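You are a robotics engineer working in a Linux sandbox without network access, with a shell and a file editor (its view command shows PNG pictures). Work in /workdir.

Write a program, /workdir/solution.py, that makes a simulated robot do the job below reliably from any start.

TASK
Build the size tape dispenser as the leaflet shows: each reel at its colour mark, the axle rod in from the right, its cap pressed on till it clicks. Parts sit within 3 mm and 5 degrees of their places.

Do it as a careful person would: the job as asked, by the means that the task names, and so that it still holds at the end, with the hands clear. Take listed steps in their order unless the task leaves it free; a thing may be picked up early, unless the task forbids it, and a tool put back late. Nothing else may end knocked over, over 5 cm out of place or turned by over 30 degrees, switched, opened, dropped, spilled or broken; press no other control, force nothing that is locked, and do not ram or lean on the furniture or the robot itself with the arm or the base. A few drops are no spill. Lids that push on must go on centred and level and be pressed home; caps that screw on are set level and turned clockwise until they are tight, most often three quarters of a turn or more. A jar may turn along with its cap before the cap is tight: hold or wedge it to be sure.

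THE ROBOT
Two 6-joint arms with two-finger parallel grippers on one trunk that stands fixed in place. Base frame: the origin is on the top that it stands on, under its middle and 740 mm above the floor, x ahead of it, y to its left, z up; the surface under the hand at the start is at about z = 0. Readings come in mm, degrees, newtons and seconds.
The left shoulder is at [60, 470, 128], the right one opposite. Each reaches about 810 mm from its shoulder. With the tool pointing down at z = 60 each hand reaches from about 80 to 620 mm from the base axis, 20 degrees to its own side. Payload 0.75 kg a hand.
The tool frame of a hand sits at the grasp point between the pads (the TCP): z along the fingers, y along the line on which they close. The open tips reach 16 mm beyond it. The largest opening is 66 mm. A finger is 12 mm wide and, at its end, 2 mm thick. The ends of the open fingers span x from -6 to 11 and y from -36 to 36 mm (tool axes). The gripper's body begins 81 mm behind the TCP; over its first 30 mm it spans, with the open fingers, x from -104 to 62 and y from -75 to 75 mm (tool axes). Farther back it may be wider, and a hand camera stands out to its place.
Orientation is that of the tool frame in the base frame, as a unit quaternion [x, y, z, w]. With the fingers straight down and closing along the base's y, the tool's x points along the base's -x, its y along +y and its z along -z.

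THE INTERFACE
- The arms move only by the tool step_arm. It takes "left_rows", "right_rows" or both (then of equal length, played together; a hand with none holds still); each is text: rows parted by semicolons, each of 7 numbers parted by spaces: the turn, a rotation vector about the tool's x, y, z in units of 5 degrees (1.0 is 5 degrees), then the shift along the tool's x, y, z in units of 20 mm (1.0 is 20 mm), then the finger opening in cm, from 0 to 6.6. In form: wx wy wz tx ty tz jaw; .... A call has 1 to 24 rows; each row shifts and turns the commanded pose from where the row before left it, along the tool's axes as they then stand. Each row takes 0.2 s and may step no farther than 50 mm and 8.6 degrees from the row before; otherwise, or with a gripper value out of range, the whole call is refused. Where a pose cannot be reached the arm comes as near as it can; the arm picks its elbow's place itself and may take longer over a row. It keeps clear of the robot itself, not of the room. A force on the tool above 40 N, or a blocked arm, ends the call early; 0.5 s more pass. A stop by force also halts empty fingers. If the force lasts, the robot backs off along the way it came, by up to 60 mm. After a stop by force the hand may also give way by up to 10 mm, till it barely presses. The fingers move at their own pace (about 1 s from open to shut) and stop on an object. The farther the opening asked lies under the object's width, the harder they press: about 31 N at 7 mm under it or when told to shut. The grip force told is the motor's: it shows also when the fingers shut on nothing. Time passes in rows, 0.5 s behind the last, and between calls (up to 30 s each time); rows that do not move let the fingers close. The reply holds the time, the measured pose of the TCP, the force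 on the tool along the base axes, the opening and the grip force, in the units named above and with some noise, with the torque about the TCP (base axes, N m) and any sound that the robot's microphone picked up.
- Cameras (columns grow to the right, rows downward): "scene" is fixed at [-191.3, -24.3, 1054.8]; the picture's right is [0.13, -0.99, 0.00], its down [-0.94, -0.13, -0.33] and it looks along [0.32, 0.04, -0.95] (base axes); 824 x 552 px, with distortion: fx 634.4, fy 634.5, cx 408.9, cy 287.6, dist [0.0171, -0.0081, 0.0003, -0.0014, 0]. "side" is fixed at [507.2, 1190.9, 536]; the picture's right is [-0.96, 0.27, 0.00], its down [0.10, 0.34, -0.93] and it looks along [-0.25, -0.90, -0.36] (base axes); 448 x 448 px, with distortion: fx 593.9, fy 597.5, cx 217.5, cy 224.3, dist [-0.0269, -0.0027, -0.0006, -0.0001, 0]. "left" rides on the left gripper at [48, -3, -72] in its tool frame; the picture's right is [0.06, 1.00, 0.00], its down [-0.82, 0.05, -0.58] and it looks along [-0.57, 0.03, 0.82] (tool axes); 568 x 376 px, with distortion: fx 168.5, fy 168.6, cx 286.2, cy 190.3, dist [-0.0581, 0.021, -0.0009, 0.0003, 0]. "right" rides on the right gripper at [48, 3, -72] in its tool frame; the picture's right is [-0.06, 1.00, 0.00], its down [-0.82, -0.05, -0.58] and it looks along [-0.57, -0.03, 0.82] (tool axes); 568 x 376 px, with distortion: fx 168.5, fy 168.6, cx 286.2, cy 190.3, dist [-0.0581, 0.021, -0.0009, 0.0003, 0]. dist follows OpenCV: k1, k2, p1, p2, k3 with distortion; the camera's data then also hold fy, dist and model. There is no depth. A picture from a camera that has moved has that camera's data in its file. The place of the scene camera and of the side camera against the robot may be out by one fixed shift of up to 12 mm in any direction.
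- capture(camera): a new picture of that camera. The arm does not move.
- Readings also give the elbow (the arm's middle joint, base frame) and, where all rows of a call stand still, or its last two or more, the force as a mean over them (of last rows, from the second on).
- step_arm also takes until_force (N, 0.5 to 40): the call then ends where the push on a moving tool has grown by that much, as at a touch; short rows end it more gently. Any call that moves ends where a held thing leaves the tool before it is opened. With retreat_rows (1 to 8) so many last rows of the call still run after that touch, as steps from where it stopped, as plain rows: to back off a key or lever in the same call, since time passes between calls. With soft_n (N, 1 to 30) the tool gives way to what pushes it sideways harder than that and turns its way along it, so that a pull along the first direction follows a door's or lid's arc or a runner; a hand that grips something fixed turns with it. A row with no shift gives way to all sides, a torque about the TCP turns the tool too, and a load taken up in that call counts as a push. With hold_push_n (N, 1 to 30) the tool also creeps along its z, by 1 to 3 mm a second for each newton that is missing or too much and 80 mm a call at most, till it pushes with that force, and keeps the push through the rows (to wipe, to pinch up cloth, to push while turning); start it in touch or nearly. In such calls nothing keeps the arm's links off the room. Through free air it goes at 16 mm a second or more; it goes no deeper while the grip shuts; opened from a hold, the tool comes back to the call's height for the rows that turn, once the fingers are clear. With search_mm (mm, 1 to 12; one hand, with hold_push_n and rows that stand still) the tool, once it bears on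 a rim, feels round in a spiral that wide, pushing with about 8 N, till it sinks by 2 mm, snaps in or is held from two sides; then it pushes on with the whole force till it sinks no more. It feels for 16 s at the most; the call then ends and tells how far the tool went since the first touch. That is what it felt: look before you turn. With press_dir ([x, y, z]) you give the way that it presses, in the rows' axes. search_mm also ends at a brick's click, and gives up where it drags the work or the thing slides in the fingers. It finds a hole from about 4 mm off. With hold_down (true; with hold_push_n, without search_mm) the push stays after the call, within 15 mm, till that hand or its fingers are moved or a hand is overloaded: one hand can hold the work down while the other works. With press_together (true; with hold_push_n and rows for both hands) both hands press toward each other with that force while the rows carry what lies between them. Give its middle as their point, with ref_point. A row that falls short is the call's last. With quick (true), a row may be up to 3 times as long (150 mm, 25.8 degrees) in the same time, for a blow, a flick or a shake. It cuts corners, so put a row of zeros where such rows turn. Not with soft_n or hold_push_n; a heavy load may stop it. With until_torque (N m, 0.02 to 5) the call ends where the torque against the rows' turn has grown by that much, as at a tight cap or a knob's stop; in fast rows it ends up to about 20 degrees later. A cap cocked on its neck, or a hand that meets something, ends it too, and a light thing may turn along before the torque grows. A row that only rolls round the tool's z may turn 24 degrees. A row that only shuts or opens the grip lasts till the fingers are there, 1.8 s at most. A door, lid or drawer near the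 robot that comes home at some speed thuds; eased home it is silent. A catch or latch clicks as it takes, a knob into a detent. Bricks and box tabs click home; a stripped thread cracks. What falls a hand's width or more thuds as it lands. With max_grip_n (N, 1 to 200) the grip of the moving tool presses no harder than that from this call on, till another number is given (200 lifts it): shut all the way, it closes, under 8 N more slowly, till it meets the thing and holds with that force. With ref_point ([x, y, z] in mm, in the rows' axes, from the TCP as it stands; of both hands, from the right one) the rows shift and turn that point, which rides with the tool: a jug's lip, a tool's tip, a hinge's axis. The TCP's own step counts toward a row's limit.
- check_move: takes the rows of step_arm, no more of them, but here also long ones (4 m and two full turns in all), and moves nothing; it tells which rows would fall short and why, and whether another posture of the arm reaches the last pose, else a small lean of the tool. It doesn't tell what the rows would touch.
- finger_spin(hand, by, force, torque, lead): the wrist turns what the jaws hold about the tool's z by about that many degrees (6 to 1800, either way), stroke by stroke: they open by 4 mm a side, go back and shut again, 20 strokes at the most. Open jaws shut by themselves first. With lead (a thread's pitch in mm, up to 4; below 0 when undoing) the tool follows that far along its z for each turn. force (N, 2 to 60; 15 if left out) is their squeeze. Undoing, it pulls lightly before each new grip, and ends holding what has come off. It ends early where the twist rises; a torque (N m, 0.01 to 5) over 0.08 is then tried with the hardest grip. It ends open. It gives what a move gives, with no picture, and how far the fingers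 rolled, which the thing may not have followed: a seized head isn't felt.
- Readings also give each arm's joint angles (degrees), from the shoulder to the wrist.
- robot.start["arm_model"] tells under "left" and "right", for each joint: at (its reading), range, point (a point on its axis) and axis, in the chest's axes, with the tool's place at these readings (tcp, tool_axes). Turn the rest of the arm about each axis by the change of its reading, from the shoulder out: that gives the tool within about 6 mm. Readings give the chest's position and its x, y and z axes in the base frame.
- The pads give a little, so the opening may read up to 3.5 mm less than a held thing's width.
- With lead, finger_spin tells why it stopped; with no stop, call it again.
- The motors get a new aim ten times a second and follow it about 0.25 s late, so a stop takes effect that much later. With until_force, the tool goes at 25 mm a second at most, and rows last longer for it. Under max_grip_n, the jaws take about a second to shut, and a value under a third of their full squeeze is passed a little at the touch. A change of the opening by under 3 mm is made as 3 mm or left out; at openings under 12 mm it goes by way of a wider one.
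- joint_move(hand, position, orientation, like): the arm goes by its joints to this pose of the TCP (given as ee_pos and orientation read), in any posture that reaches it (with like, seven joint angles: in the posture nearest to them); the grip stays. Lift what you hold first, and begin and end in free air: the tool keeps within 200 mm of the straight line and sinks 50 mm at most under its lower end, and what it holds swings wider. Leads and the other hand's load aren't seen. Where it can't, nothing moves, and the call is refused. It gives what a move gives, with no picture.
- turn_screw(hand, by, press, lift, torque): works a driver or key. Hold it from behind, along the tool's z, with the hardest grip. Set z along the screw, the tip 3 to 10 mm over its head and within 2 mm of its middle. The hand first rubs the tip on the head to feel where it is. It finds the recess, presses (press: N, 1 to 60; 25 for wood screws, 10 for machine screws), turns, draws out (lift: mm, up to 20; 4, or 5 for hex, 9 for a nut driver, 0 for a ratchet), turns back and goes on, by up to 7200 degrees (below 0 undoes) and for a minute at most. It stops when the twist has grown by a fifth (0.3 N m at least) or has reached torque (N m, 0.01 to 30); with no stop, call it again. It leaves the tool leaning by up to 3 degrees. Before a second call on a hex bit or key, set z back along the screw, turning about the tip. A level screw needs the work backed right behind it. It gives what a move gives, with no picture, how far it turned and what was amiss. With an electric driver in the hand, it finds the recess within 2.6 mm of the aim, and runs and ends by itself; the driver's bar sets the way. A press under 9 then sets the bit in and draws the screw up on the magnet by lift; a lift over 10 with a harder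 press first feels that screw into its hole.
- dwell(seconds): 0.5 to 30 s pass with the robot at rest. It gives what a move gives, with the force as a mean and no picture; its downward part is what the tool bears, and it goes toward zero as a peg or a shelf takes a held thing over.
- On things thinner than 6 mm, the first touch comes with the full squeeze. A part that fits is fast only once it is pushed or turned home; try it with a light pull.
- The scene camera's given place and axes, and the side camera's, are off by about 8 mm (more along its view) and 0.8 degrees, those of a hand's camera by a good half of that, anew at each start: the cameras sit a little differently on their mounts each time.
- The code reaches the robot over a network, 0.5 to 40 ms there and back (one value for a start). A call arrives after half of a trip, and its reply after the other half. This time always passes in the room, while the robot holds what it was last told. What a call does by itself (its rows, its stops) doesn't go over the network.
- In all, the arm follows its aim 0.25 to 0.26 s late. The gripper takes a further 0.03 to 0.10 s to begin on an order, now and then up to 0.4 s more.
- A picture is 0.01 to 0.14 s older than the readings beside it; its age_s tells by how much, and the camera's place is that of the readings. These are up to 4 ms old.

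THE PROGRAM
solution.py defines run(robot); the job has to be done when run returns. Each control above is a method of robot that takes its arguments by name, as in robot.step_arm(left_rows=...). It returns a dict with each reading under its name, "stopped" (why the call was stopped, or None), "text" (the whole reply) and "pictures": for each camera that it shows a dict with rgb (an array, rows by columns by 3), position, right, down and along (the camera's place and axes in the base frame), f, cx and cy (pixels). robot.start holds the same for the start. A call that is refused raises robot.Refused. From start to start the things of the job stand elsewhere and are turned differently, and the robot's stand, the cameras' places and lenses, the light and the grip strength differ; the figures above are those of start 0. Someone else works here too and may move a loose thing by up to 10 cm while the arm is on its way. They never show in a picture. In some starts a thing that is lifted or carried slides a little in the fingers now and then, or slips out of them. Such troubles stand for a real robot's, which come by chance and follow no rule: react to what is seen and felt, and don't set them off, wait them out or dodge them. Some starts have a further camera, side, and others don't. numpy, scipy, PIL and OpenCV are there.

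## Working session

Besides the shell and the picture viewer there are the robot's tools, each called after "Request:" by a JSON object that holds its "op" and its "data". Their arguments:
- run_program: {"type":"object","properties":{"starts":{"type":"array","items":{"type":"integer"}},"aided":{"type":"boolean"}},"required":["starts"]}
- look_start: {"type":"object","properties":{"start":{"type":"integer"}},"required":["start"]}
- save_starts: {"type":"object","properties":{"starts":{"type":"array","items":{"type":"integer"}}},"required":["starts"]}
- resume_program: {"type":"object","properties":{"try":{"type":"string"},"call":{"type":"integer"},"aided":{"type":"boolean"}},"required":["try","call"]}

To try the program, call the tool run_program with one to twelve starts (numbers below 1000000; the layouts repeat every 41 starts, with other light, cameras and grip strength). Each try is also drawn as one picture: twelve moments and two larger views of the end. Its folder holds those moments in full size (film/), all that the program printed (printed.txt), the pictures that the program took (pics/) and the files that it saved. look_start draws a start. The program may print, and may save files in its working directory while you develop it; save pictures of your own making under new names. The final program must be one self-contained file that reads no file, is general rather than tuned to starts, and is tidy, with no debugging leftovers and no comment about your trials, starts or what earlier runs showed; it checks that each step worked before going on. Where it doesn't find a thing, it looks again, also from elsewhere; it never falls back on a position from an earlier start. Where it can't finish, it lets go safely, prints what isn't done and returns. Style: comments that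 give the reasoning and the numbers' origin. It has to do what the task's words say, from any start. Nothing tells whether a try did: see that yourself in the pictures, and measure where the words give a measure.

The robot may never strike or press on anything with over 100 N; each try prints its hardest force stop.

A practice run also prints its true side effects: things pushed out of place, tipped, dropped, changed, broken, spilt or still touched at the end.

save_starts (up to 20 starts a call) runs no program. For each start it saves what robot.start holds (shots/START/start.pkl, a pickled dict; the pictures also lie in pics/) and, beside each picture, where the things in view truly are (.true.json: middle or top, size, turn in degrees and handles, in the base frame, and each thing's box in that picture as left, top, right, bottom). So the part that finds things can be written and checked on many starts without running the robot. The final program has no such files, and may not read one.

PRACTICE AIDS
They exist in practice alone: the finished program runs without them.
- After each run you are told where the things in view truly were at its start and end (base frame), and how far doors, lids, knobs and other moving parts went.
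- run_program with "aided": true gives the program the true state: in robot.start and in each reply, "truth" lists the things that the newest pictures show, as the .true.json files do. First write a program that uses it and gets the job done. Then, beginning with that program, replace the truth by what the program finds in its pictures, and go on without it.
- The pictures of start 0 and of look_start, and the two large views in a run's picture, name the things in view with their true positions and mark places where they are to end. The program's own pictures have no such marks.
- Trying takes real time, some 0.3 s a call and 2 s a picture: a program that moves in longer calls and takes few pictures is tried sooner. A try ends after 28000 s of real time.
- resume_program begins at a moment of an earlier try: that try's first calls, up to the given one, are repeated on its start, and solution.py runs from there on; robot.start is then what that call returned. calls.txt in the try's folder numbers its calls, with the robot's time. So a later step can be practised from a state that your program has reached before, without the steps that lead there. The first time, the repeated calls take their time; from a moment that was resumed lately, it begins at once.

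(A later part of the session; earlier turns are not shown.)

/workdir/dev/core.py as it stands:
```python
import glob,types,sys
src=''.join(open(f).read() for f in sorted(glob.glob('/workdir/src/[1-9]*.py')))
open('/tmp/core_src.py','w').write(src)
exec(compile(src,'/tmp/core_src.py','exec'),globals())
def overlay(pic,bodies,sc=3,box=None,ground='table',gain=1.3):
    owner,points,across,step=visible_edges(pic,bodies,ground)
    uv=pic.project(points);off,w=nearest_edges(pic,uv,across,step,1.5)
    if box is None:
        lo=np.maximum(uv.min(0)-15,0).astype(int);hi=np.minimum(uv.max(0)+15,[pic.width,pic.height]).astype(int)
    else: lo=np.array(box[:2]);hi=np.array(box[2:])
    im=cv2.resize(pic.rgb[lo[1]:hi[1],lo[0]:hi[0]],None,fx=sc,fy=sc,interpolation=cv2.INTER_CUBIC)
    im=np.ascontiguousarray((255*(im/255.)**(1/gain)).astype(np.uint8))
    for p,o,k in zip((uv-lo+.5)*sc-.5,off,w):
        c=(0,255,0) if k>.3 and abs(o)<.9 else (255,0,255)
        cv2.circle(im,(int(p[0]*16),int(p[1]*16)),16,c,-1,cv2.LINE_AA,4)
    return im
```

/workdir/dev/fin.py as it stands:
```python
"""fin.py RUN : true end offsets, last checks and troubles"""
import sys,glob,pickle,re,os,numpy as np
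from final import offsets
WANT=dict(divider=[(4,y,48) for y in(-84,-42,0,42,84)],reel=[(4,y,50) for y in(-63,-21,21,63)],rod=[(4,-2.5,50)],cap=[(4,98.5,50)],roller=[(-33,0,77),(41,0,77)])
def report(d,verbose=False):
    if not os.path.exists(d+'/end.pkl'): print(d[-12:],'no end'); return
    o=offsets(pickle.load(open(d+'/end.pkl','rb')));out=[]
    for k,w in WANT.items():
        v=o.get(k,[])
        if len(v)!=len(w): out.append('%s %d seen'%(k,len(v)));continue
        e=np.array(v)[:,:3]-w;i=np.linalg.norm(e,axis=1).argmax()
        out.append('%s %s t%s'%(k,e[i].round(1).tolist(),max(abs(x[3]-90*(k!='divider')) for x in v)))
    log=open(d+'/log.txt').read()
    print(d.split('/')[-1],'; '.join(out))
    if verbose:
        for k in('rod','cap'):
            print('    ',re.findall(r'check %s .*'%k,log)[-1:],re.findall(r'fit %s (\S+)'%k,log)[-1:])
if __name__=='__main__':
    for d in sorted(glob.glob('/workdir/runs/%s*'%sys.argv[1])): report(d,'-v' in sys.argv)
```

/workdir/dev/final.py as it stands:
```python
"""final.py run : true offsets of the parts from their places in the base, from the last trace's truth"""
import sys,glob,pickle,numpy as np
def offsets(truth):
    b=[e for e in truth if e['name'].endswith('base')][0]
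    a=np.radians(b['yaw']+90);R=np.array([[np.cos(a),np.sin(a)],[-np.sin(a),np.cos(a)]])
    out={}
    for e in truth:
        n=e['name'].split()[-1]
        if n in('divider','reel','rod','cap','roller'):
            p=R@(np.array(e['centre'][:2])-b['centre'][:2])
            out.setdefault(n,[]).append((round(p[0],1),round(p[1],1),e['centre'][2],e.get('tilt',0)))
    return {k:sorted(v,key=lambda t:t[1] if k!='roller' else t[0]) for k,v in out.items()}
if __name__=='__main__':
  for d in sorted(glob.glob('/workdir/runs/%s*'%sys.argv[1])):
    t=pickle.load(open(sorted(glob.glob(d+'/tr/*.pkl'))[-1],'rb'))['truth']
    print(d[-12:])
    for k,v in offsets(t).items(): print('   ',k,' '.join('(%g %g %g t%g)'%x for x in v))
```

```bash
cd /workdir/dev; python fin.py 034; cd ..; for s in 51 59 60 62 64 68 69; do echo == $s; grep -n -B6 -A3 TROUBLE runs/034_start$s/log.txt | grep -v hint | cut -c1-220 | head -24; done
```

```text
034_start51 divider [1.2, -0.2, 0.0] t1; reel [0.6, -1.6, -1.0] t0; rod [0.6, -0.8, -1.0] t0; cap [-1.2, -0.9, -1.0] t0; roller [0.3, 1.5, 0.0] t0
034_start59 divider [-0.7, 0.5, 0.0] t0; reel [-0.9, 1.4, 0.0] t0; rod [0.2, 0.9, -1.0] t0; cap [-0.7, 1.2, -1.0] t0; roller [0.0, -0.9, 0.0] t0
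034_start60 divider [1.5, -0.9, 0.0] t0; reel [1.1, -0.9, -1.0] t0; rod [1.1, -2.4, -1.0] t0; cap [-5.3, -594.6, 145.0] t88; roller [47.6, -379.8, -51.0] t0
034_start61 divider [0.7, -0.5, 0.0] t0; reel [0.6, -0.5, -1.0] t0; rod [0.8, 0.6, -1.0] t0; cap [0.4, 1.3, -1.0] t0; roller [-0.2, 0.9, 0.0] t0
034_start62 divider [0.7, -0.1, 0.0] t0; reel [-1.1, -0.1, -1.0] t0; rod [1.0, 0.4, -1.0] t0; cap [1.7, 0.4, -1.0] t0; roller [1.0, 1.6, 0.0] t0
034_start63 divider [0.0, 0.0, 0.0] t0; reel [0.0, 1.0, -1.0] t0; rod [0.0, 0.5, -1.0] t0; cap [-1.0, 0.5, -1.0] t0; roller [0.0, -1.0, 0.0] t0
034_start64 divider [-0.7, 0.5, 0.0] t1; reel [-0.9, 1.4, -1.0] t0; rod [0.2, -0.1, -1.0] t0; cap [-0.6, 0.2, -1.0] t0; roller [0.1, 0.6, 0.0] t0
034_start65 divider [-0.7, -0.1, 0.0] t0; reel [-0.9, 1.0, 0.0] t0; rod [-0.1, -0.6, -1.0] t0; cap [-0.3, -0.5, -1.0] t0; roller [-1.0, -1.4, 0.0] t0
034_start66 divider [-0.8, 0.9, 0.0] t0; reel [-0.1, 0.8, -1.0] t0; rod [-0.1, 1.3, -1.0] t0; cap [-0.8, 1.5, -1.0] t0; roller [0.0, -1.1, 0.0] t0
034_start67 divider [1.0, 0.0, 0.0] t0; reel [1.0, 0.0, -1.0] t0; rod [1.0, -0.5, -1.0] t0; cap [1.0, -0.5, -1.0] t0; roller [0.0, -1.0, 0.0] t0
034_start68 divider [0.9, 0.8, 0.0] t1; reel [-0.4, -1.0, -1.0] t0; rod [0.7, -0.1, -1.0] t0; cap [0.0, -0.3, -1.0] t0; roller [0.4, 1.0, 0.0] t0
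034_start69 divider [-1.3, 0.1, 0.0] t0; reel [-1.0, 0.1, -1.0] t0; rod [-0.8, -0.2, -1.0] t0; cap [-1.4, 0.4, -1.0] t0; roller [-0.1, -1.7, 0.0] t0
== 51
368-[597 866s]   #141 cap CAP51/96
370-[597 866s] spot cap 1.44 (array([ 462., -287.,   15.]), 0, np.True_)
371-[597 866s]   #142 cap+board BOA68/94 CAP52/96 ROL59/33 ROL41/41
372-[597 866s] fit cap 0.96 [-0.05  0.12 -0.03  0.53 -0.02 -0.09]
373-[601 871s] took cap 0.00
374:[602 872s] TROUBLE the cap was not between the fingers
375-[610 885s]   #143 base+divider BAS104/40 DIV92/92 DIV78/97 DIV53/96 DIV29/100 yel4/100 gre90/95 blu143/96 THR79/46
376-[610 885s] fit divider 0.92 [ 0.45 -0.03  0.63  0.45 -0.14 -0.02]
377-[610 885s] check divider True [ 0.45 -0.03  0.63  0.45 -0.14 -0.02]
== 59
351-[555 837s] fit green reel 0.91 [ 0.42 -0.22  0.14  0.11 -0.    0.03]
352-[562 847s] took green reel 54.30
353-[564 849s] centred [ 1.18  1.74 -0.54  0.39 -0.   -0.03]
354-[572 859s]   #126 base+green reel BAS216/40 DIV149/67 DIV150/79 DIV124/83 DIV117/78 DIV121/93 red135/91 yel144/84 gre150/94
355-[572 859s] fit green reel 0.94 [ 0.69  1.01  0.51 -0.49  0.   -0.84]
356-[572 859s] check green reel True [ 0.69  2.75  0.51 -0.49  0.   -0.84]
357:[572 859s] TROUBLE the green reel does not sit right
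358-[579 875s]   #127 base+divider BAS133/47 DIV136/71 DIV131/93 DIV83/96 DIV44/100 DIV8/100 yel14/92 gre123/97
359-[579 875s] fit divider 0.71 [ 0.91  0.08 -0.04  0.15 -0.01 -0.  ]
360-[579 875s] check divider True [ 0.91  0.08 -0.04  0.15 -0.01 -0.  ]
== 60
345-[578 849s] swung 0.98 [ 0.22  0.08  0.18 -0.08  0.   -0.05]
346-[587 857s]   #134 base BAS209/79 DIV43/79 DIV171/81 red138/88
347-[589 860s]   #135 base BAS88/73 DIV4/75 THR9/0
348-[589 860s]   #136 base BAS87/67 THR12/33
349-[589 860s]   #137 base BAS86/66 DIV4/25 DIV4/75 THR1/0
350-[589 860s]   #138 base BAS86/80 THR14/28
351:[589 860s] TROUBLE the base is not where it was
352-[596 876s]   #139 base BAS516/76 DIV93/84 DIV51/86 DIV91/84 DIV79/91 DIV96/82 red80/73 yel84/57 gre83/83 blu86/90 THR38/78
354-[596 876s]   #140 base BAS468/37 DIV52/84 DIV89/85 DIV83/86 DIV89/80 DIV98/0 red95/0 yel86/69 gre79/54 blu89/66 THR33/0
--
426-[662 1015s] fit cap 0.74 [ 0.76 -2.6   0.69  0.32  0.02 -0.2 ]
427-[667 1021s] took cap 20.80
428-[670 1023s]   #166 cap CAP38/36
429-[670 1023s]   #167 cap CAP30/86
430-[670 1023s] wider cap [ 0.37  9.72 -3.45 -2.87 -0.03 -0.51]
431-[670 1023s] fit cap 0.87 [ 0.4   9.34 -4.38 -3.06 -0.   -0.53]
432:[670 1023s] TROUBLE there is no free place for the cap
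433:[675 1035s] TROUBLE there is no free place for the cap
434:[678 1042s] TROUBLE there is no free place for the cap
435:[681 1050s] TROUBLE there is no free place for the cap
436:[684 1058s] TROUBLE there is no free place for the cap
437:[687 1065s] TROUBLE there is no free place for the cap
== 62
13-[13 36s]   #7 calib BAS691/85
14-[16 41s]   #8 calib BAS861/83
15-[19 48s]   #9 calib BAS681/85
16-[22 53s]   #10 calib BAS634/8
17-[25 57s]   #11 calib BAS544/4
18-[28 61s]   #12 calib BAS812/6
19:[28 61s] TROUBLE the views of the base do not agree, as if it had been moved
20-[35 74s]   #13 base BAS532/95
22-[35 74s]   #14 base BAS534/95
== 64
452-[731 1116s]   #170 base+blue reel BAS198/61 DIV123/87 DIV145/73 DIV112/70 DIV134/76 DIV102/91 red96/70 yel125/85 gre151/74 blu152/74 THR39/66
453-[731 1116s] fit blue reel 0.74 [-0.75  0.2   0.62 -0.26 -0.    0.52]
454-[731 1116s] check blue reel True [-0.75 -0.81  0.62 -0.26 -0.    0.52]
455-[731 1116s] checkpoint blue
456-[736 1129s]   #171 board+roller BOA193/47 ROL155/36 ROL118/52
457-[736 1129s]   #172 board+roller BOA192/67 ROL158/30 ROL114/18
458:[736 1129s] TROUBLE the board is not where it was
459-[741 1137s]   #173 board BOA369/91 ROL164/52 ROL164/53
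461-[741 1137s]   #174 board BOA260/46 ROL170/0 ROL173/50
== 68
353-[586 871s] swung 0.99 [ 0.17 -0.02 -0.04  1.58 -0.    0.17]
354-[595 880s]   #135 base BAS221/75 DIV53/84 DIV181/82 red164/91
355-[597 883s]   #136 base BAS102/58 THR17/41
356-[597 883s]   #137 base BAS98/63 THR21/71
357-[597 883s]   #138 base BAS97/59 THR20/70
358-[597 883s]   #139 base BAS103/66 THR18/77
359:[597 883s] TROUBLE the base is not where it was
360-[604 900s]   #140 base BAS408/80 DIV93/83 DIV87/86 DIV89/88 DIV84/85 DIV87/85 red106/74 yel95/65 gre71/74 blu70/75 THR44/100
362-[604 900s]   #141 base BAS422/42 DIV92/83 DIV89/86 DIV91/84 DIV85/84 DIV80/0 red77/6 yel103/78 gre92/35 blu66/53 THR40/0
== 69
421-[731 1102s]   #157 cap CAP63/95
423-[731 1102s] spot cap 1.08 (array([ 454., -265.,   18.]), 0, np.True_)
424-[731 1102s]   #158 cap+board BOA103/69 CAP63/93 ROL155/41
425-[731 1102s] fit cap 0.94 [-0.01  0.03  0.    0.09 -0.   -0.02]
426-[737 1108s] took cap 0.00
427:[738 1109s] TROUBLE the cap was not between the fingers
428-[746 1125s]   #159 base+divider BAS111/36 DIV100/88 DIV92/92 DIV73/93 DIV43/93 DIV8/100 yel16/75 gre98/87 blu139/94 THR73/58
429-[746 1125s] fit divider 0.88 [ 0.21 -0.52  0.27  0.23 -0.01 -0.14]
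430-[746 1125s] check divider True [ 0.21 -0.52  0.27  0.23 -0.01 -0.14]
```

```bash
cd /workdir; sed -n 396,434p runs/034_start60/log.txt | cut -c1-200; echo; sed -n 360,374p runs/034_start51/log.txt | cut -c1-200;  sed -n 410,427p runs/034_start69/log.txt | cut -c1-200; cd dev; python tv.py 034_start60 164 165 166 167
```

```text
[623 953s] fit blue reel 0.97 [ 0.04  0.32  0.34 -0.    0.    0.16]
[623 953s] check blue reel True [ 0.04 -0.28  0.34 -0.   -0.    0.16]
[623 953s] checkpoint blue
[626 958s]   #153 base+rod BAS95/50 DIV131/88 DIV104/93 DIV101/92 DIV60/100 DIV29/100 yel58/72 gre108/90 blu138/97 THR63/80
[626 958s] fit rod 0.81 [ 0.18 -1.33  0.01 -0.   -0.    0.03]
[626 958s] check rod True [  0.18 -67.27   0.01  -0.    -0.     0.03]
[632 973s]   #154 base BAS211/75 DIV51/78 DIV183/79 red147/88
[634 975s]   #155 base BAS79/84 DIV4/75
[639 979s]   #156 base BAS219/75 DIV48/75 DIV181/77 red146/88
[639 979s] pushed 124 125.22 [-4.3 -5.   1. ]
[642 983s]   #157 base BAS218/75 DIV47/78 DIV185/79 red144/89
[642 983s] pushed 140 138.40 [-5.3 -5.9  0.3]
[645 986s]   #158 base BAS222/75 DIV47/76 DIV185/78 red145/91
[645 986s] pushed 160 159.33 [-4.  -6.3  0.1]
[648 990s]   #159 base BAS220/75 DIV43/32 DIV181/84 red143/90
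[648 990s] pushed 180.00 179.30 [-4.  -6.4  0.4]
[651 993s]   #160 base BAS219/74 DIV43/32 DIV175/86 red141/87
[651 993s] pushed 189.00 187.81 [-3.8 -5.7  0.9]
[658 1007s]   #161 base+rod BAS66/57 DIV127/87 DIV109/92 DIV100/98 DIV59/100 DIV27/100 red1/0 yel42/76 gre117/98 blu138/97 THR66/48
[658 1007s]   #162 rod THR70/64
[658 1007s] wider rod [-0.52 -0.02 -0.12 -0.05 -0.   -0.14]
[658 1007s] fit rod 0.64 [-0.74 -2.08 -0.17 -0.04 -0.   -0.17]
[658 1007s] check rod True [-0.74 -2.27 -0.17 -0.04  0.   -0.17]
[658 1007s] checkpoint rod
[662 1015s]   #163 cap CAP47/72
[662 1015s]   hint cap 0.20 0.60 [ 411. -262.   18.] 2 True
[662 1015s]   #164 cap CAP47/57
[662 1015s]   hint cap 0.70 0.47 [ 408. -260.   23.] 1 True
[662 1015s] spot cap 1.17 (array([ 408., -260.,   23.]), 1, np.True_)
[662 1015s]   #165 cap+board BOA104/86 CAP50/74 ROL101/50 ROL91/51
[662 1015s] fit cap 0.74 [ 0.76 -2.6   0.69  0.32  0.02 -0.2 ]
[667 1021s] took cap 20.80
[670 1023s]   #166 cap CAP38/36
[670 1023s]   #167 cap CAP30/86
[670 1023s] wider cap [ 0.37  9.72 -3.45 -2.87 -0.03 -0.51]
[670 1023s] fit cap 0.87 [ 0.4   9.34 -4.38 -3.06 -0.   -0.53]
[670 1023s] TROUBLE there is no free place for the cap
[675 1035s] TROUBLE there is no free place for the cap
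[678 1042s] TROUBLE there is no free place for the cap

[586 846s]   #138 base BAS206/78 DIV34/32 DIV187/86 red90/86
[586 846s] pushed 189.00 187.38 [-4.7 -6.3  1.5]
[593 859s]   #139 base+rod BAS85/69 DIV138/87 DIV75/93 DIV71/100 DIV46/100 DIV9/100 yel22/86 gre103/94 blu153/94 THR73/60
[593 859s] fit rod 0.60 [ 0.38 -1.85  0.03 -0.02  0.    0.05]
[593 859s] check rod True [ 0.38 -2.47  0.03 -0.02 -0.    0.05]
[593 859s] checkpoint rod
[597 866s]   #140 cap CAP53/98
[597 866s]   hint cap 0.20 0.83 [ 462. -287.   15.] 0 True
[597 866s]   #141 cap CAP51/96
[597 866s]   hint cap 0.63 0.80 [ 462. -287.   15.] 0 True
[597 866s] spot cap 1.44 (array([ 462., -287.,   15.]), 0, np.True_)
[597 866s]   #142 cap+board BOA68/94 CAP52/96 ROL59/33 ROL41/41
[597 866s] fit cap 0.96 [-0.05  0.12 -0.03  0.53 -0.02 -0.09]
[601 871s] took cap 0.00
[602 872s] TROUBLE the cap was not between the fingers
[713 1068s] pushed 160 158.00 [-2.7 -2.7 -2.4]
[716 1072s]   #153 base BAS221/77 DIV45/26 DIV171/86 red145/87
[716 1072s] pushed 180.00 178.67 [-8.6 -6.1  0.9]
[719 1076s]   #154 base BAS222/77 DIV47/21 DIV168/90 red145/86
[719 1076s] pushed 189.00 186.75 [ 1.2 -0.4  0.4]
[727 1093s]   #155 base+rod BAS70/60 DIV134/86 DIV94/93 DIV90/93 DIV60/98 DIV28/92 red1/0 yel47/74 gre115/92 blu141/95 THR71/59
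[727 1093s] fit rod 0.59 [-0.01 -2.7  -0.01  0.    0.   -0.  ]
[727 1093s] check rod True [-0.01 -3.95 -0.01  0.   -0.   -0.  ]
[727 1093s] checkpoint rod
[731 1102s]   #156 cap CAP65/95
[731 1102s]   hint cap 0.20 0.83 [ 455. -265.   19.] 0 True
[731 1102s]   #157 cap CAP63/95
[731 1102s]   hint cap 0.26 0.82 [ 454. -265.   18.] 0 True
[731 1102s] spot cap 1.08 (array([ 454., -265.,   18.]), 0, np.True_)
[731 1102s]   #158 cap+board BOA103/69 CAP63/93 ROL155/41
[731 1102s] fit cap 0.94 [-0.01  0.03  0.    0.09 -0.   -0.02]
[737 1108s] took cap 0.00
[738 1109s] TROUBLE the cap was not between the fingers
```

View /workdir/v/a.png

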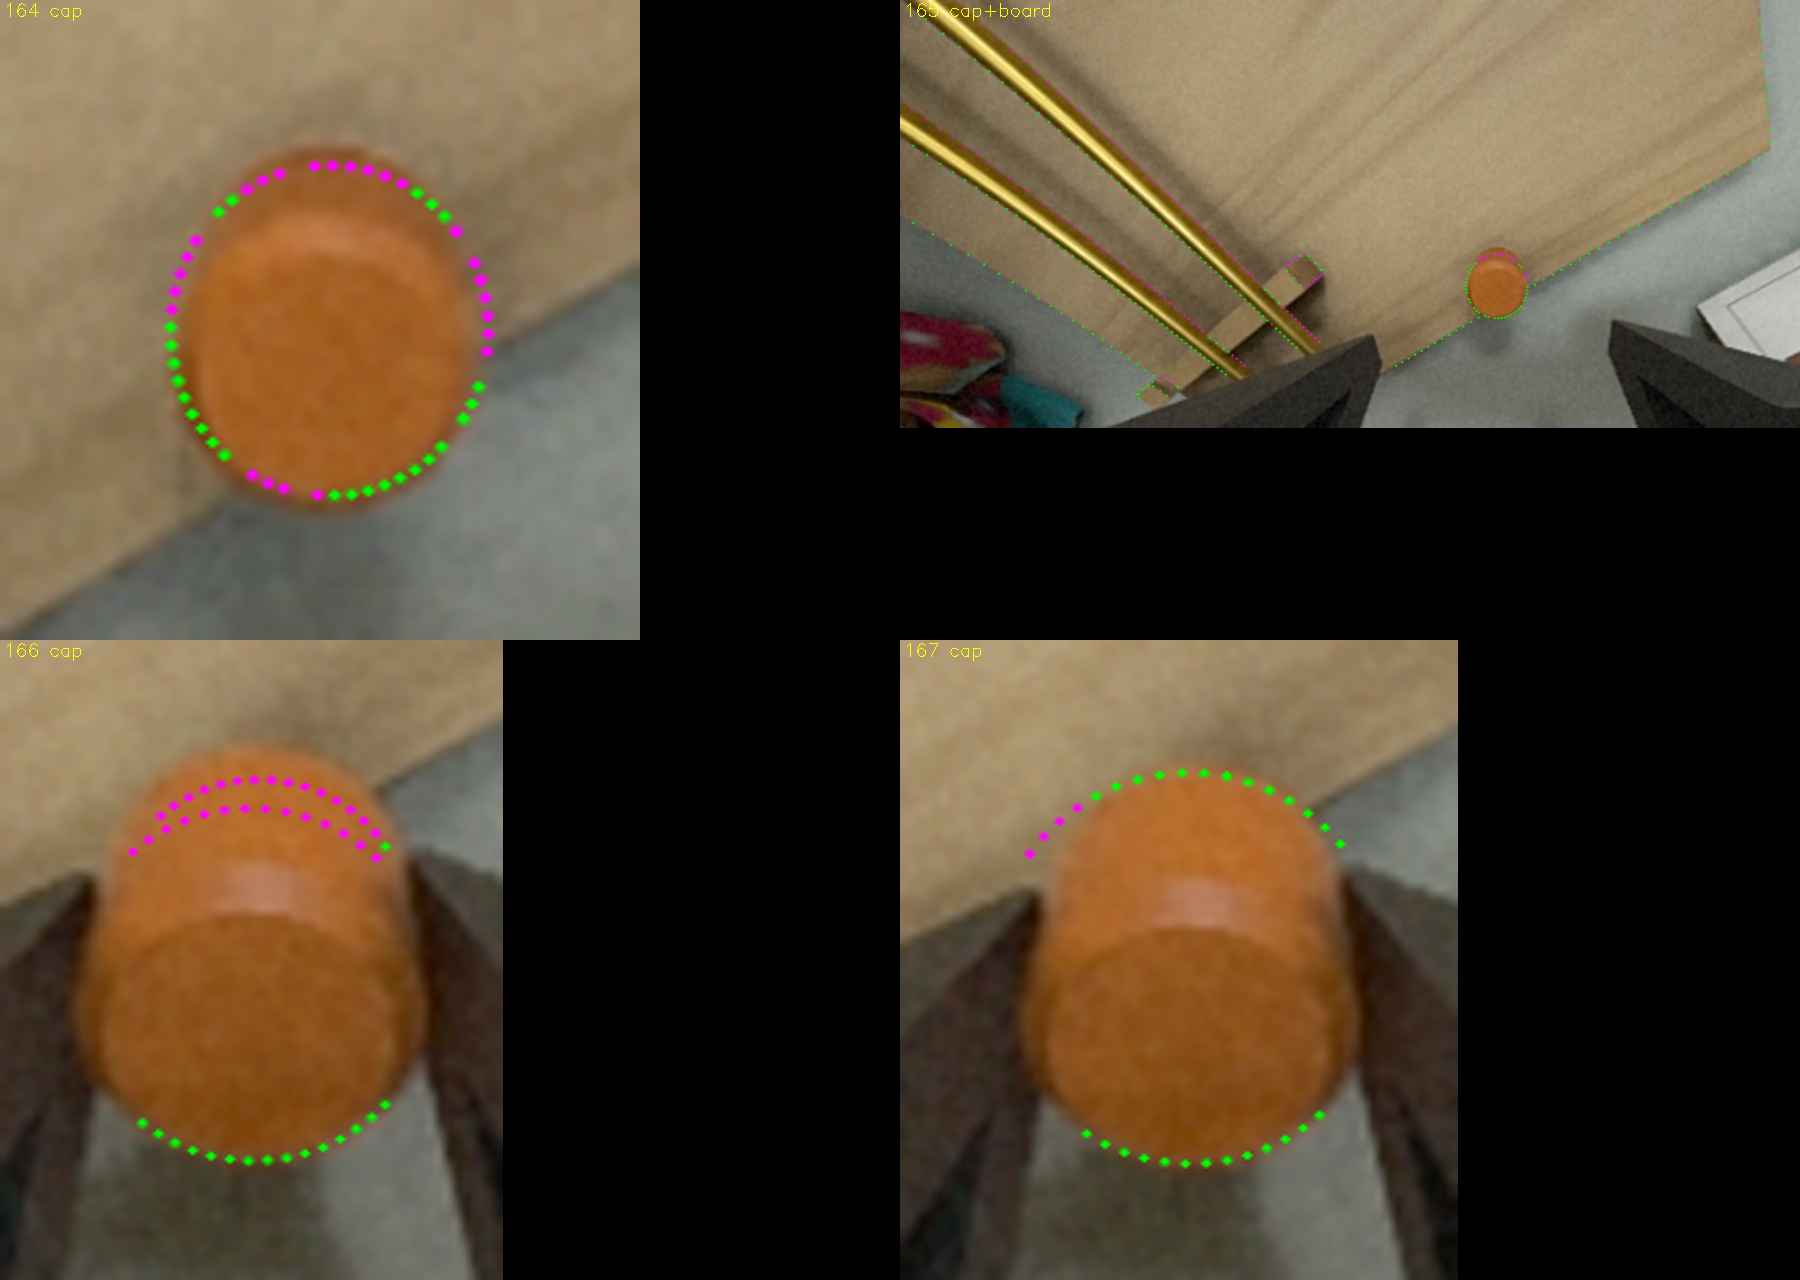

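```bash
cd /workdir; cat src/20_vision.py
```

```text
# ---------------------------------------------------------------------------
# Pictures and the fitting of shapes to their edges
# ---------------------------------------------------------------------------

# Colours (RGB) of the materials' upward faces as the hand cameras show them.
PAINT = dict(table=(165, 165, 150), walnut=(142, 90, 60), groove=(45, 25, 15),
             ply=(205, 172, 115), rack=(75, 76, 80), board=(165, 130, 86),
             red=(178, 53, 54), yellow=(228, 184, 59), green=(60, 127, 73),
             blue=(68, 93, 158), tape=(200, 195, 180), orange=(187, 91, 28),
             brass=(125, 89, 28), steel=(120, 118, 114), black=(34, 32, 32),
             knob=(58, 56, 56), hole=(40, 30, 20))
MATERIALS = list(PAINT)
VAGUE = ('groove', 'hole', 'tape', 'steel')     # no colour to go by
# Brightness, red against green and yellow against blue. Brightness counts
# least, as shadows change it most.
OPPONENT = np.array([[1 / 6, 1 / 6, 1 / 6], [1.2, -1.2, 0], [0.45, 0.45, -0.9]], np.float32)
PAINT_FEATURES = np.array([PAINT[m] for m in MATERIALS], float) @ OPPONENT.T


def tint_of(rgb):
    rgb = np.log(np.asarray(rgb, np.float32) + 10)
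    return np.stack([rgb.mean(-1), rgb[..., 0] - rgb[..., 1], rgb[..., 1] - rgb[..., 2]], -1)


class Picture:
    """One camera picture with its lens; T is the camera's pose (x right, y down, z along)."""

    def __init__(self, data):
        self.rgb = np.asarray(data['rgb'])
        self.height, self.width = self.rgb.shape[:2]
        self.focal = np.array([data['f'], data.get('fy', data['f'])], float)
        self.centre = np.array([data['cx'], data['cy']], float)
        self.dist = np.array(data.get('dist', np.zeros(5)), float)
        axes = np.c_[data['right'], data['down'], data['along']]
        self.T = pose(data['position'], Rotation.from_matrix(axes).as_matrix())
        self.features = cv2.GaussianBlur(self.rgb.astype(np.float32) @ OPPONENT.T, (0, 0), 0.6)
        self.blind = np.zeros((self.height, self.width), bool)
        # A fit may move the camera by about sigma along and about the axes of pivot.
        self.pivot, self.sigma = self.T.copy(), np.zeros(6)
        self._tints = None

    def move(self, M):
        self.T, self.pivot = M @ self.T, M @ self.pivot

    def _distort(self, xy):
        k1, k2, p1, p2, k3 = self.dist
        x, y = xy[..., 0], xy[..., 1]
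        r2 = np.minimum(x * x + y * y, 6.0)     # the polynomial holds inside the picture only
        gain = 1 + r2 * (k1 + r2 * (k2 + r2 * k3))
        return np.stack([x * gain + 2 * p1 * x * y + p2 * (r2 + 2 * x * x),
                         y * gain + p1 * (r2 + 2 * y * y) + 2 * p2 * x * y], -1)

    def pixels(self, local):
        """Pixels of points given in the camera's own axes."""
        xy = local[..., :2] / np.maximum(local[..., 2:], 1.0)
        return self._distort(xy) * self.focal + self.centre

    def project(self, points):
        return self.pixels(apply(inv(self.T), points))

    def rays(self, uv):
        """Unit directions of the rays through pixels, in the room's axes."""
        want = (np.asarray(uv, float) - self.centre) / self.focal
        xy = want.copy()
        for _ in range(12):
            xy += 0.8 * (want - self._distort(xy))
        return unit(np.concatenate([xy, np.ones_like(xy[..., :1])], -1)) @ self.T[:3, :3].T

    def on_level(self, uv, z):
        """Where the rays through pixels meet the level plane at height z."""
        d = self.rays(uv)
        return self.T[:3, 3] + d * (z - self.T[2, 3]) / np.minimum(d[..., 2:], -1e-6)

    def sample(self, uv, image=None):
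        """Values between the pixels; uv is rows x columns x 2."""
        uv = uv.astype(np.float32)
        return cv2.remap(self.features if image is None else image, uv[..., 0], uv[..., 1],
                         cv2.INTER_LINEAR, borderMode=cv2.BORDER_REPLICATE)

    def shows(self, uv, margin=3):
        """Which pixels lie inside the picture and not behind the hand's own fingers."""
        u, v = uv[..., 0], uv[..., 1]
        inside = (u > margin) & (u < self.width - 1 - margin) & (v > margin) & (v < self.height - 1 - margin)
        return inside & ~self.blind[np.where(inside, v, 0).astype(int), np.where(inside, u, 0).astype(int)]

    def tints(self):
        """Log brightness and log colour ratios, balanced so that the grey table has its usual colour."""
        if self._tints is None:
            tints, table = tint_of(cv2.GaussianBlur(self.rgb, (0, 0), 0.8)), tint_of(PAINT['table'])
            grid = np.stack(np.meshgrid(np.arange(0, 480, 12), np.arange(-480, 481, 12), [0]), -1).reshape(-1, 3)
            grid = grid[(grid - self.T[:3, 3]) @ self.T[:3, 2] > 20]
            uv = self.project(grid)
            u, v = uv[self.shows(uv)].astype(int).T
            grey = tints[v, u]
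            grey = grey[(norm(grey[:, 1:] - table[1:], axis=1) < 0.22) & (grey[:, 0] > table[0] - 0.6)]
            self._tints = tints + (table - np.median(grey, 0) if len(grey) > 40 else 0)
        return self._tints


class Shape:
    """A rigid shape of boxes and cylinders, with sample points along their edges."""

    def __init__(self):
        self.boxes, self.rounds = [], []
        self.points, self.tangents = np.zeros((0, 3)), np.zeros((0, 3))

    def line(self, a, b, spacing=3.0):
        a, b = np.array(a, float), np.array(b, float)
        n = max(1, int(round(norm(b - a) / spacing)))
        self.points = np.r_[self.points, a + (b - a) * ((np.arange(n) + 0.5) / n)[:, None]]
        self.tangents = np.r_[self.tangents, np.tile(unit(b - a), (n, 1))]

    def box(self, xs, ys, zs, material, spacing=3.0):
        """A box between the given bounds; without a spacing it only hides what is behind it."""
        self.boxes.append((np.array([xs, ys, zs], float).T, MATERIALS.index(material)))
        if spacing:
            for i in (0, 1):
                for j in (0, 1):
                    self.line((xs[0], ys[i], zs[j]), (xs[1], ys[i], zs[j]), spacing)
                    self.line((xs[i], ys[0], zs[j]), (xs[i], ys[1], zs[j]), spacing)
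                    self.line((xs[i], ys[j], zs[0]), (xs[i], ys[j], zs[1]), spacing)
        return self

    def round(self, radius, ys, material, x=0.0, z=0.0, spacing=2.0):
        """A cylinder along y through (x, z)."""
        self.rounds.append((radius, np.array(ys, float), np.array([x, 0, z], float),
                            MATERIALS.index(material), spacing))
        if spacing:
            a = np.linspace(0, 2 * np.pi, max(12, int(2 * np.pi * radius / spacing)), endpoint=False)
            for y in ys if abs(ys[1] - ys[0]) > 0.2 else ys[:1]:
                self.points = np.r_[self.points, np.c_[x + radius * np.cos(a), 0 * a + y, z + radius * np.sin(a)]]
                self.tangents = np.r_[self.tangents, np.c_[-np.sin(a), 0 * a, np.cos(a)]]
        return self

    def join(self, other, offset):
        """Adds the solids of another shape, shifted by offset."""
        self.points = np.r_[self.points, other.points + offset]
        self.boxes += [(bounds + offset, material) for bounds, material in other.boxes]
        self.rounds += [(radius, ys + offset[1], middle + offset * [1, 0, 1], material, None)
                        for radius, ys, middle, material, _ in other.rounds]

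    def edges(self, eye):
        """The edge samples, with the cylinders' outlines as seen from eye."""
        points, tangents = [self.points], [self.tangents]
        for radius, ys, middle, _, spacing in self.rounds:
            n = int((ys[1] - ys[0]) / spacing) if spacing else 0
            to_eye = (eye - middle)[[0, 2]]
            if n == 0 or norm(to_eye) < 1.05 * radius:
                continue
            y = ys[0] + (ys[1] - ys[0]) * (np.arange(n) + 0.5) / n
            for side in (-1, 1):
                a = np.arctan2(to_eye[1], to_eye[0]) + side * np.arccos(radius / norm(to_eye))
                points.append(middle + np.c_[0 * y + radius * np.cos(a), y, 0 * y + radius * np.sin(a)])
                tangents.append(np.tile([0.0, 1.0, 0.0], (n, 1)))
        return np.concatenate(points), np.concatenate(tangents)

    def cast(self, eye, rays):
        """Distance, material and surface normal of the first hit of each ray."""
        rays = np.where(np.abs(rays) < 1e-9, 1e-9, rays)
        depth, paint, normal = np.full(len(rays), np.inf), np.zeros(len(rays), int), np.zeros((len(rays), 3))
        for bounds, material in self.boxes:
            t = (bounds[:, None, :] - eye) / rays
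            enter = t.min(0)
            near = enter.max(1)
            hit = np.flatnonzero((near < t.max(0).min(1)) & (near > 0) & (near < depth))
            axis = enter[hit].argmax(1)
            depth[hit], paint[hit], normal[hit] = near[hit], material, 0
            normal[hit, axis] = -np.sign(rays[hit, axis])
        for radius, ys, middle, material, _ in self.rounds:
            o, d = (eye - middle)[[0, 2]], rays[:, [0, 2]]
            a, b = (d * d).sum(1), d @ o
            square = b * b - a * (o @ o - radius ** 2)
            root = np.sqrt(np.maximum(square, 0))
            t = (ys[:, None] - eye[1]) / rays[:, 1]
            side, end = (-b - root) / a, t.min(0)
            near = np.maximum(side, end)
            hit = np.flatnonzero((square > 0) & (near < np.minimum((-b + root) / a, t.max(0)))
                                 & (near > 0) & (near < depth))
            depth[hit], paint[hit] = near[hit], material
            outward = (eye - middle + rays[hit] * near[hit, None]) * [1, 0, 1] / radius
            normal[hit] = np.where((side > end)[hit, None], outward, -np.sign(rays[hit]) * [0, 1, 0])
        return depth, paint, normal

    def distance(self, points, enough):
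        """How far each point lies outside the shape; beyond enough, only roughly."""
        if len(self.points):
            rough = np.maximum(self.points.min(0) - points, points - self.points.max(0)).max(1)
            if rough.min() > enough:
                return rough
        gaps = [np.maximum(bounds[0] - points, points - bounds[1]) for bounds, _ in self.boxes]
        gaps += [np.c_[norm((points - middle)[:, [0, 2]], axis=1) - radius,
                       np.maximum(ys[0] - points[:, 1], points[:, 1] - ys[1])] for radius, ys, middle, _, _ in self.rounds]
        return np.min([norm(np.maximum(g, 0), axis=1) + np.minimum(g.max(1), 0) for g in gaps], 0)


class Body:
    """A shape at a pose, for one fit.

    sigma: how far it may be off, along and about its own axes (0: not at all).
    on: a body that it sits in, or a picture whose hand holds it; it moves with that.
    used: False if it only hides other things.
    """

    def __init__(self, shape, T, sigma=(0,) * 6, on=None, used=True):
        self.shape, self.T, self.sigma = shape, T.copy(), np.array(sigma, float)
        self.on, self.used = on, used
        self.seen, self.match, self.spread = 0, 0.0, self.sigma

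    @property
    def pivot(self):
        return self.T

    def move(self, M):
        self.T = M @ self.T


def look_through(pic, bodies, uv, ground):
    """Distance and expected colour of what the pixels uv show."""
    eye, rays = pic.T[:3, 3], pic.rays(uv)
    depth = np.full(len(uv), 1e4)
    paint, normal = np.full(len(uv), MATERIALS.index(ground)), np.tile([0.0, 0.0, 1.0], (len(uv), 1))
    for body in bodies:
        d, m, n = body.shape.cast(apply(inv(body.T), eye), rays @ body.T[:3, :3])
        hit = d < depth
        depth[hit], paint[hit], normal[hit] = d[hit], m[hit], n[hit] @ body.T[:3, :3].T
    # The light comes from above: upright faces show about half as bright.
    shade = 0.55 + 0.45 * np.clip(normal[:, 2], -0.3, 1)
    return depth, PAINT_FEATURES[paint] * shade[:, None]


def visible_edges(pic, bodies, ground):
    """The edge samples in view: owner, point, pixel normal and expected colour step."""
    eye = pic.T[:3, 3]
    owner, points, tangents = [], [], []
    for i, body in enumerate(bodies):
        if body.used:
            p, t = body.shape.edges(apply(inv(body.T), eye))
            owner.append(np.full(len(p), i))
            points.append(apply(body.T, p))
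            tangents.append(t @ body.T[:3, :3].T)
    owner, points, tangents = map(np.concatenate, (owner, points, tangents))
    uv = pic.project(points)
    along = pic.project(points + tangents) - uv
    keep = pic.shows(uv) & ((points - eye) @ pic.T[:3, 2] > 15)
    # An edge seen end on says little; of samples that crowd in one place, one is enough.
    keep &= norm(np.cross(tangents, unit(points - eye)), axis=1) > 0.2
    owner, points, uv, along = owner[keep], points[keep], uv[keep], unit(along[keep])
    across = np.c_[-along[:, 1], along[:, 0]]
    across *= np.where(across @ [0.8, 0.6] < 0, -1, 1)[:, None]
    offsets = np.array([-0.15, 0.15, -1.3, 1.3])
    depth, colour = look_through(pic, bodies, (uv + offsets[:, None, None] * across).reshape(-1, 2), ground)
    depth, colour = depth.reshape(4, -1), colour.reshape(4, -1, 3)
    step, wide_step = colour[1] - colour[0], colour[3] - colour[2]
    size = norm(step, axis=1)
    keep = (depth[:2].min(0) > norm(points - eye, axis=1) - 3.5) & (size > 12)
    # Where a second edge runs within the blur, the two cannot be told apart.
    keep &= norm(wide_step - step, axis=1) < 0.6 * size
    cell = np.c_[np.floor(uv / 2), np.round(across * 1.2)][keep]
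    index = np.flatnonzero(keep)[np.unique(cell, axis=0, return_index=True)[1]]
    return owner[index], points[index], across[index], step[index]


def edge_strength(pic, uv, across, step, reach):
    """How well the picture shows the expected colour step, every half pixel across each edge."""
    offsets = np.arange(-reach - 1.5, reach + 1.6, 0.5)
    line = uv[:, None] + offsets[None, :, None] * across[:, None]
    along = np.c_[across[:, 1], -across[:, 0]][:, None]
    profile = (pic.sample(line - along) + pic.sample(line) + pic.sample(line + along)) / 3
    change = profile[:, 4:] - profile[:, :-4]
    # Steps count in proportion to the brightness about them, so shadows do no harm.
    light = 95 / (15 + profile[..., 0].max(1))
    strength = np.einsum('nkc,nc->nk', change, unit(step)) * (light / np.sqrt(45 * norm(step, axis=1)))[:, None]
    return offsets[2:-2], np.where(pic.shows(line[:, 2:-2], 1), strength, 0)


def nearest_edges(pic, uv, across, step, reach):
    """For each sample the offset (pixels) of the likeliest edge and its weight (0: none)."""
    offsets, strength = edge_strength(pic, uv, across, step, reach)
    middle = strength[:, 1:-1]
    peak = (middle >= strength[:, :-2]) & (middle > strength[:, 2:]) & (middle > 0.1)
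    merit = np.where(peak, np.sqrt(np.clip(middle, 0, 0.8)) * np.exp(-0.5 * (offsets[1:-1] / reach) ** 2), 0)
    k, n = merit.argmax(1) + 1, np.arange(len(uv))
    a, b, c = strength[n, k - 1], strength[n, k], strength[n, k + 1]
    offset = offsets[k] + 0.25 * (a - c) / np.minimum(a - 2 * b + c, -1e-6) * (merit.max(1) > 0)
    return offset, np.where(merit.max(1) > 0, np.clip(b / 0.4, 0, 1), 0)


def twist(points, T):
    """How points move (n x 3 x 6) with small steps (mm, degrees) along and about the axes of T."""
    axes = T[:3, :3].T
    turning = np.radians(np.cross(axes[None], (points - T[:3, 3])[:, None]))
    return np.concatenate([np.broadcast_to(axes, turning.shape), turning], 1).transpose(0, 2, 1)


def move_all(things, steps):
    """Moves each picture and body by its own step and by that of what carries it."""
    moves = [t.pivot @ step_pose(step) @ inv(t.pivot) for t, step in zip(things, steps)]
    for thing, move in zip(things, moves):
        carrier = getattr(thing, 'on', None)
        thing.move(moves[things.index(carrier)] @ move if carrier in things else move)


def fit(pictures, bodies, reaches=(6, 4, 2.5, 1.5), ground='table'):
    """Moves the cameras and the bodies till the bodies' edges lie on those of the pictures.

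    Each pass looks for edges within its reach (pixels). Afterwards each body tells how
    many of its samples were in view (seen), what share was found (match) and how sure
    its pose is (spread, covariance).
    """
    things = pictures + bodies
    sigma = np.concatenate([t.sigma for t in things])
    free = sigma > 0
    total = np.zeros(len(sigma))
    for reach in reaches:
        parts = []
        for pic in pictures:
            owner, points, across, step = visible_edges(pic, bodies, ground)
            if len(owner) == 0:
                continue
            uv = pic.project(points)
            slope = np.stack([((pic.project(points + 0.1 * e) - uv) * across).sum(1) * 10 for e in np.eye(3)], 1)
            J = np.zeros((len(uv), len(things), 6))
            J[:, things.index(pic)] = -np.einsum('nc,ncd->nd', slope, twist(points, pic.pivot))
            for i, body in enumerate(bodies):
                mine = owner == i
                for moved in (body, body.on):
                    if moved in things:
                        J[mine, things.index(moved)] += np.einsum('nc,ncd->nd', slope[mine],
                                                                  twist(points[mine], moved.pivot))
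            # The shapes are true to about 0.3 mm, which near the lens is more than a pixel.
            scale = np.hypot(1, 0.3 * norm(slope, axis=1))
            offset, weight = nearest_edges(pic, uv, across, step, reach + 0.5)
            parts.append((owner, J.reshape(len(uv), -1)[:, free] / scale[:, None], offset / scale, weight))
        if not parts:
            break
        owner, J, offset, weight = map(np.concatenate, zip(*parts))
        x = np.zeros(free.sum())
        # Neighbouring samples err alike, so each counts as if it were 1.2 pixels unsure.
        for width in reach * np.array([1.0, 0.6, 0.4, 0.3, 0.3, 0.3]):
            w = weight / (1 + ((offset - J @ x) / max(width, 0.5)) ** 2) ** 2 / 1.2 ** 2
            H = (J.T * w) @ J + np.diag(sigma[free] ** -2.0)
            x = np.linalg.solve(H, (J.T * w) @ offset - total[free] / sigma[free] ** 2)
        change, covariance = np.zeros(len(sigma)), np.zeros((len(sigma), len(sigma)))
        change[free], covariance[np.ix_(free, free)] = x, inv(H)
        total += change
        move_all(things, change.reshape(-1, 6))
        for i, thing in enumerate(things):
            thing.covariance = covariance[6 * i:6 * i + 6, 6 * i:6 * i + 6]
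            thing.spread = np.sqrt(np.diag(thing.covariance))
        found = (weight > 0.3) & (np.abs(offset - J @ x) < 0.9)
        for i, body in enumerate(bodies):
            body.seen = int((owner == i).sum())
            body.match = found[owner == i].sum() / max(body.seen, 1)


def search(pic, bodies, ground='table', tries=2500):
    """Brings the camera and the first body near their fit from far off: random trial poses,
    narrowed down on ever sharper copies of the picture. Bodies that sit in the first go along."""
    main = bodies[0]
    riders = [i for i, b in enumerate(bodies) if b is main or b.on is main]
    owner, points, across, step = visible_edges(pic, bodies, ground)
    random = np.random.default_rng(0)
    index = random.permutation(np.flatnonzero(np.isin(owner, riders)))[:260]
    if len(index) < 6:
        return
    points, across, step = points[index], across[index], step[index]
    sigma = np.r_[pic.sigma * (main.on is not pic), main.sigma]

    def moves(trials, T):
        M = np.tile(np.eye(4), (len(trials), 1, 1))
        M[:, :3, :3], M[:, :3, 3] = Rotation.from_rotvec(np.radians(trials[:, 3:])).as_matrix(), trials[:, :3]
        return T @ M @ inv(T)

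    def project(trials):
        M = inv(moves(trials[:, :6], pic.pivot) @ pic.T) @ moves(trials[:, 6:], main.T)
        return pic.pixels(points @ M[:, :3, :3].transpose(0, 2, 1) + M[:, None, :3, 3])

    trials = np.r_[np.zeros((1, 12)), 1.2 * random.normal(size=(tries, 12))] * (sigma > 0)
    # The blur matches the spacing of the trials, in pixels.
    scatter = np.median(norm(project(trials[1:200] * sigma) - pic.project(points), axis=2))
    for width in (0.45, 0.25, 0.14, 0.08, 0.04):
        blur = float(np.clip(0.45 * width * scatter, 0.8, 4.0))
        image = cv2.GaussianBlur(pic.features, (0, 0), blur)
        uv = project(trials * sigma)
        low, high = pic.sample(uv - 1.2 * blur * across, image), pic.sample(uv + 1.2 * blur * across, image)
        light = 95 / (15 + np.maximum(low[..., 0], high[..., 0]))
        strength = ((high - low) * unit(step)).sum(2) * light / np.sqrt(45 * norm(step, axis=1))
        score = np.where(pic.shows(uv, 1), np.clip(strength, -0.2, 0.6), 0.05).mean(1) - 0.001 * (trials ** 2).sum(1)
        best = trials[np.argsort(-score)[:40]]
        trials = np.r_[best, np.repeat(best, tries // 80, 0)]
        trials[40:] += 0.6 * width * random.normal(size=trials[40:].shape) * (sigma > 0)
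    steps = np.zeros((1 + len(bodies), 6))
    steps[:2] = (best[0] * sigma).reshape(2, 6)
    move_all([pic] + bodies, steps)


def likeness(tints, material):
    """From 0 to 1: how much tints look like the material, lit or in shade."""
    paint = tint_of(PAINT[material])
    off = tints - paint
    bright = np.maximum(np.maximum(off[..., 0] - 0.2, -0.7 - off[..., 0]), 0) / 0.2
    # Strong colours fade or deepen with the light far more than their hue changes.
    depth, hue = norm(paint[1:]), unit(paint[1:] + 1e-3)
    along = off[..., 1:] @ hue / (0.08 + 0.27 * depth)
    aside = off[..., 1:] @ np.array([-hue[1], hue[0]]) / (0.07 + 0.07 * depth)
    return np.exp(-0.5 * (bright ** 2 + along ** 2 + aside ** 2)).astype(np.float32)


def spot(pic, shape, T, level, radius, yaws=(0,), cell=2.0, most=3):
    """Looks for a shape within radius of the pose T, turned about the upright by any of yaws.

    The picture is flattened onto the plane at height level and compared with the shape's
    colours, which also have to end at its outline. Gives the best few as (score, pose).
    """
    extent = int(norm(shape.points, axis=1).max() * 1.25 / cell) + 6
    span = extent + int(radius / cell)
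    steps = np.arange(-span, span + 1) * cell
    ground = np.stack(np.meshgrid(T[0, 3] + steps, T[1, 3] + steps, [level], indexing='ij'), -1)[:, :, 0]
    eye, uv = pic.T[:3, 3], pic.project(ground)
    shown = (pic.shows(uv, 1) & ((ground - eye) @ pic.T[:3, 2] > 20)).astype(np.float32)
    tints = pic.sample(uv, pic.tints())
    middle = slice(span - extent, span + extent + 1)
    rays = unit(ground[middle, middle] - eye).reshape(-1, 3)
    maps, scores, poses = {}, [], []

    def total(image, mask):
        return cv2.matchTemplate(image, mask.astype(np.float32), cv2.TM_CCORR)

    for yaw in yaws:
        poses.append(pose(T[:3, 3], (turn('z', yaw) @ T)[:3, :3]))
        depth, paint, _ = shape.cast(apply(inv(poses[-1]), eye), rays @ poses[-1][:3, :3])
        paint = np.where(np.isfinite(depth), paint, -1).reshape(2 * extent + 1, -1)
        counts = {m: (paint == i).sum() for i, m in enumerate(MATERIALS) if m not in VAGUE and (paint == i).any()}
        if not counts:
            return []
        for m in counts:
            if m not in maps:
                maps[m] = likeness(tints, m) * shown
        inner = np.isin(paint, [MATERIALS.index(m) for m in counts])
        away = cv2.distanceTransform((paint < 0).astype(np.uint8), cv2.DIST_L2, 3) * cell
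        rim = (away > 3) & (away < 12)
        # What is out of view counts for nothing, but at least half has to be in view.
        inside = sum(total(maps[m], paint == MATERIALS.index(m)) for m in counts)
        inside /= np.maximum(total(shown, inner), 0.5 * inner.sum()) + 0.1 * inner.sum()
        outside = total(maps[max(counts, key=counts.get)], rim) / np.maximum(total(shown, rim), 0.3 * rim.sum())
        scores.append(inside - outside)
    turned, score = np.argmax(scores, 0), np.max(scores, 0)
    x, y = np.meshgrid(*[steps[extent:len(steps) - extent]] * 2, indexing='ij')
    score[np.hypot(x, y) > radius + cell] = -1
    found = []
    for _ in range(most):
        k = np.unravel_index(score.argmax(), score.shape)
        if score[k] > 0.1:
            found.append((float(score[k]), shift(x[k], y[k]) @ poses[turned[k]]))
        score[np.hypot(x - x[k], y - y[k]) < 22] = -1
    return found
```

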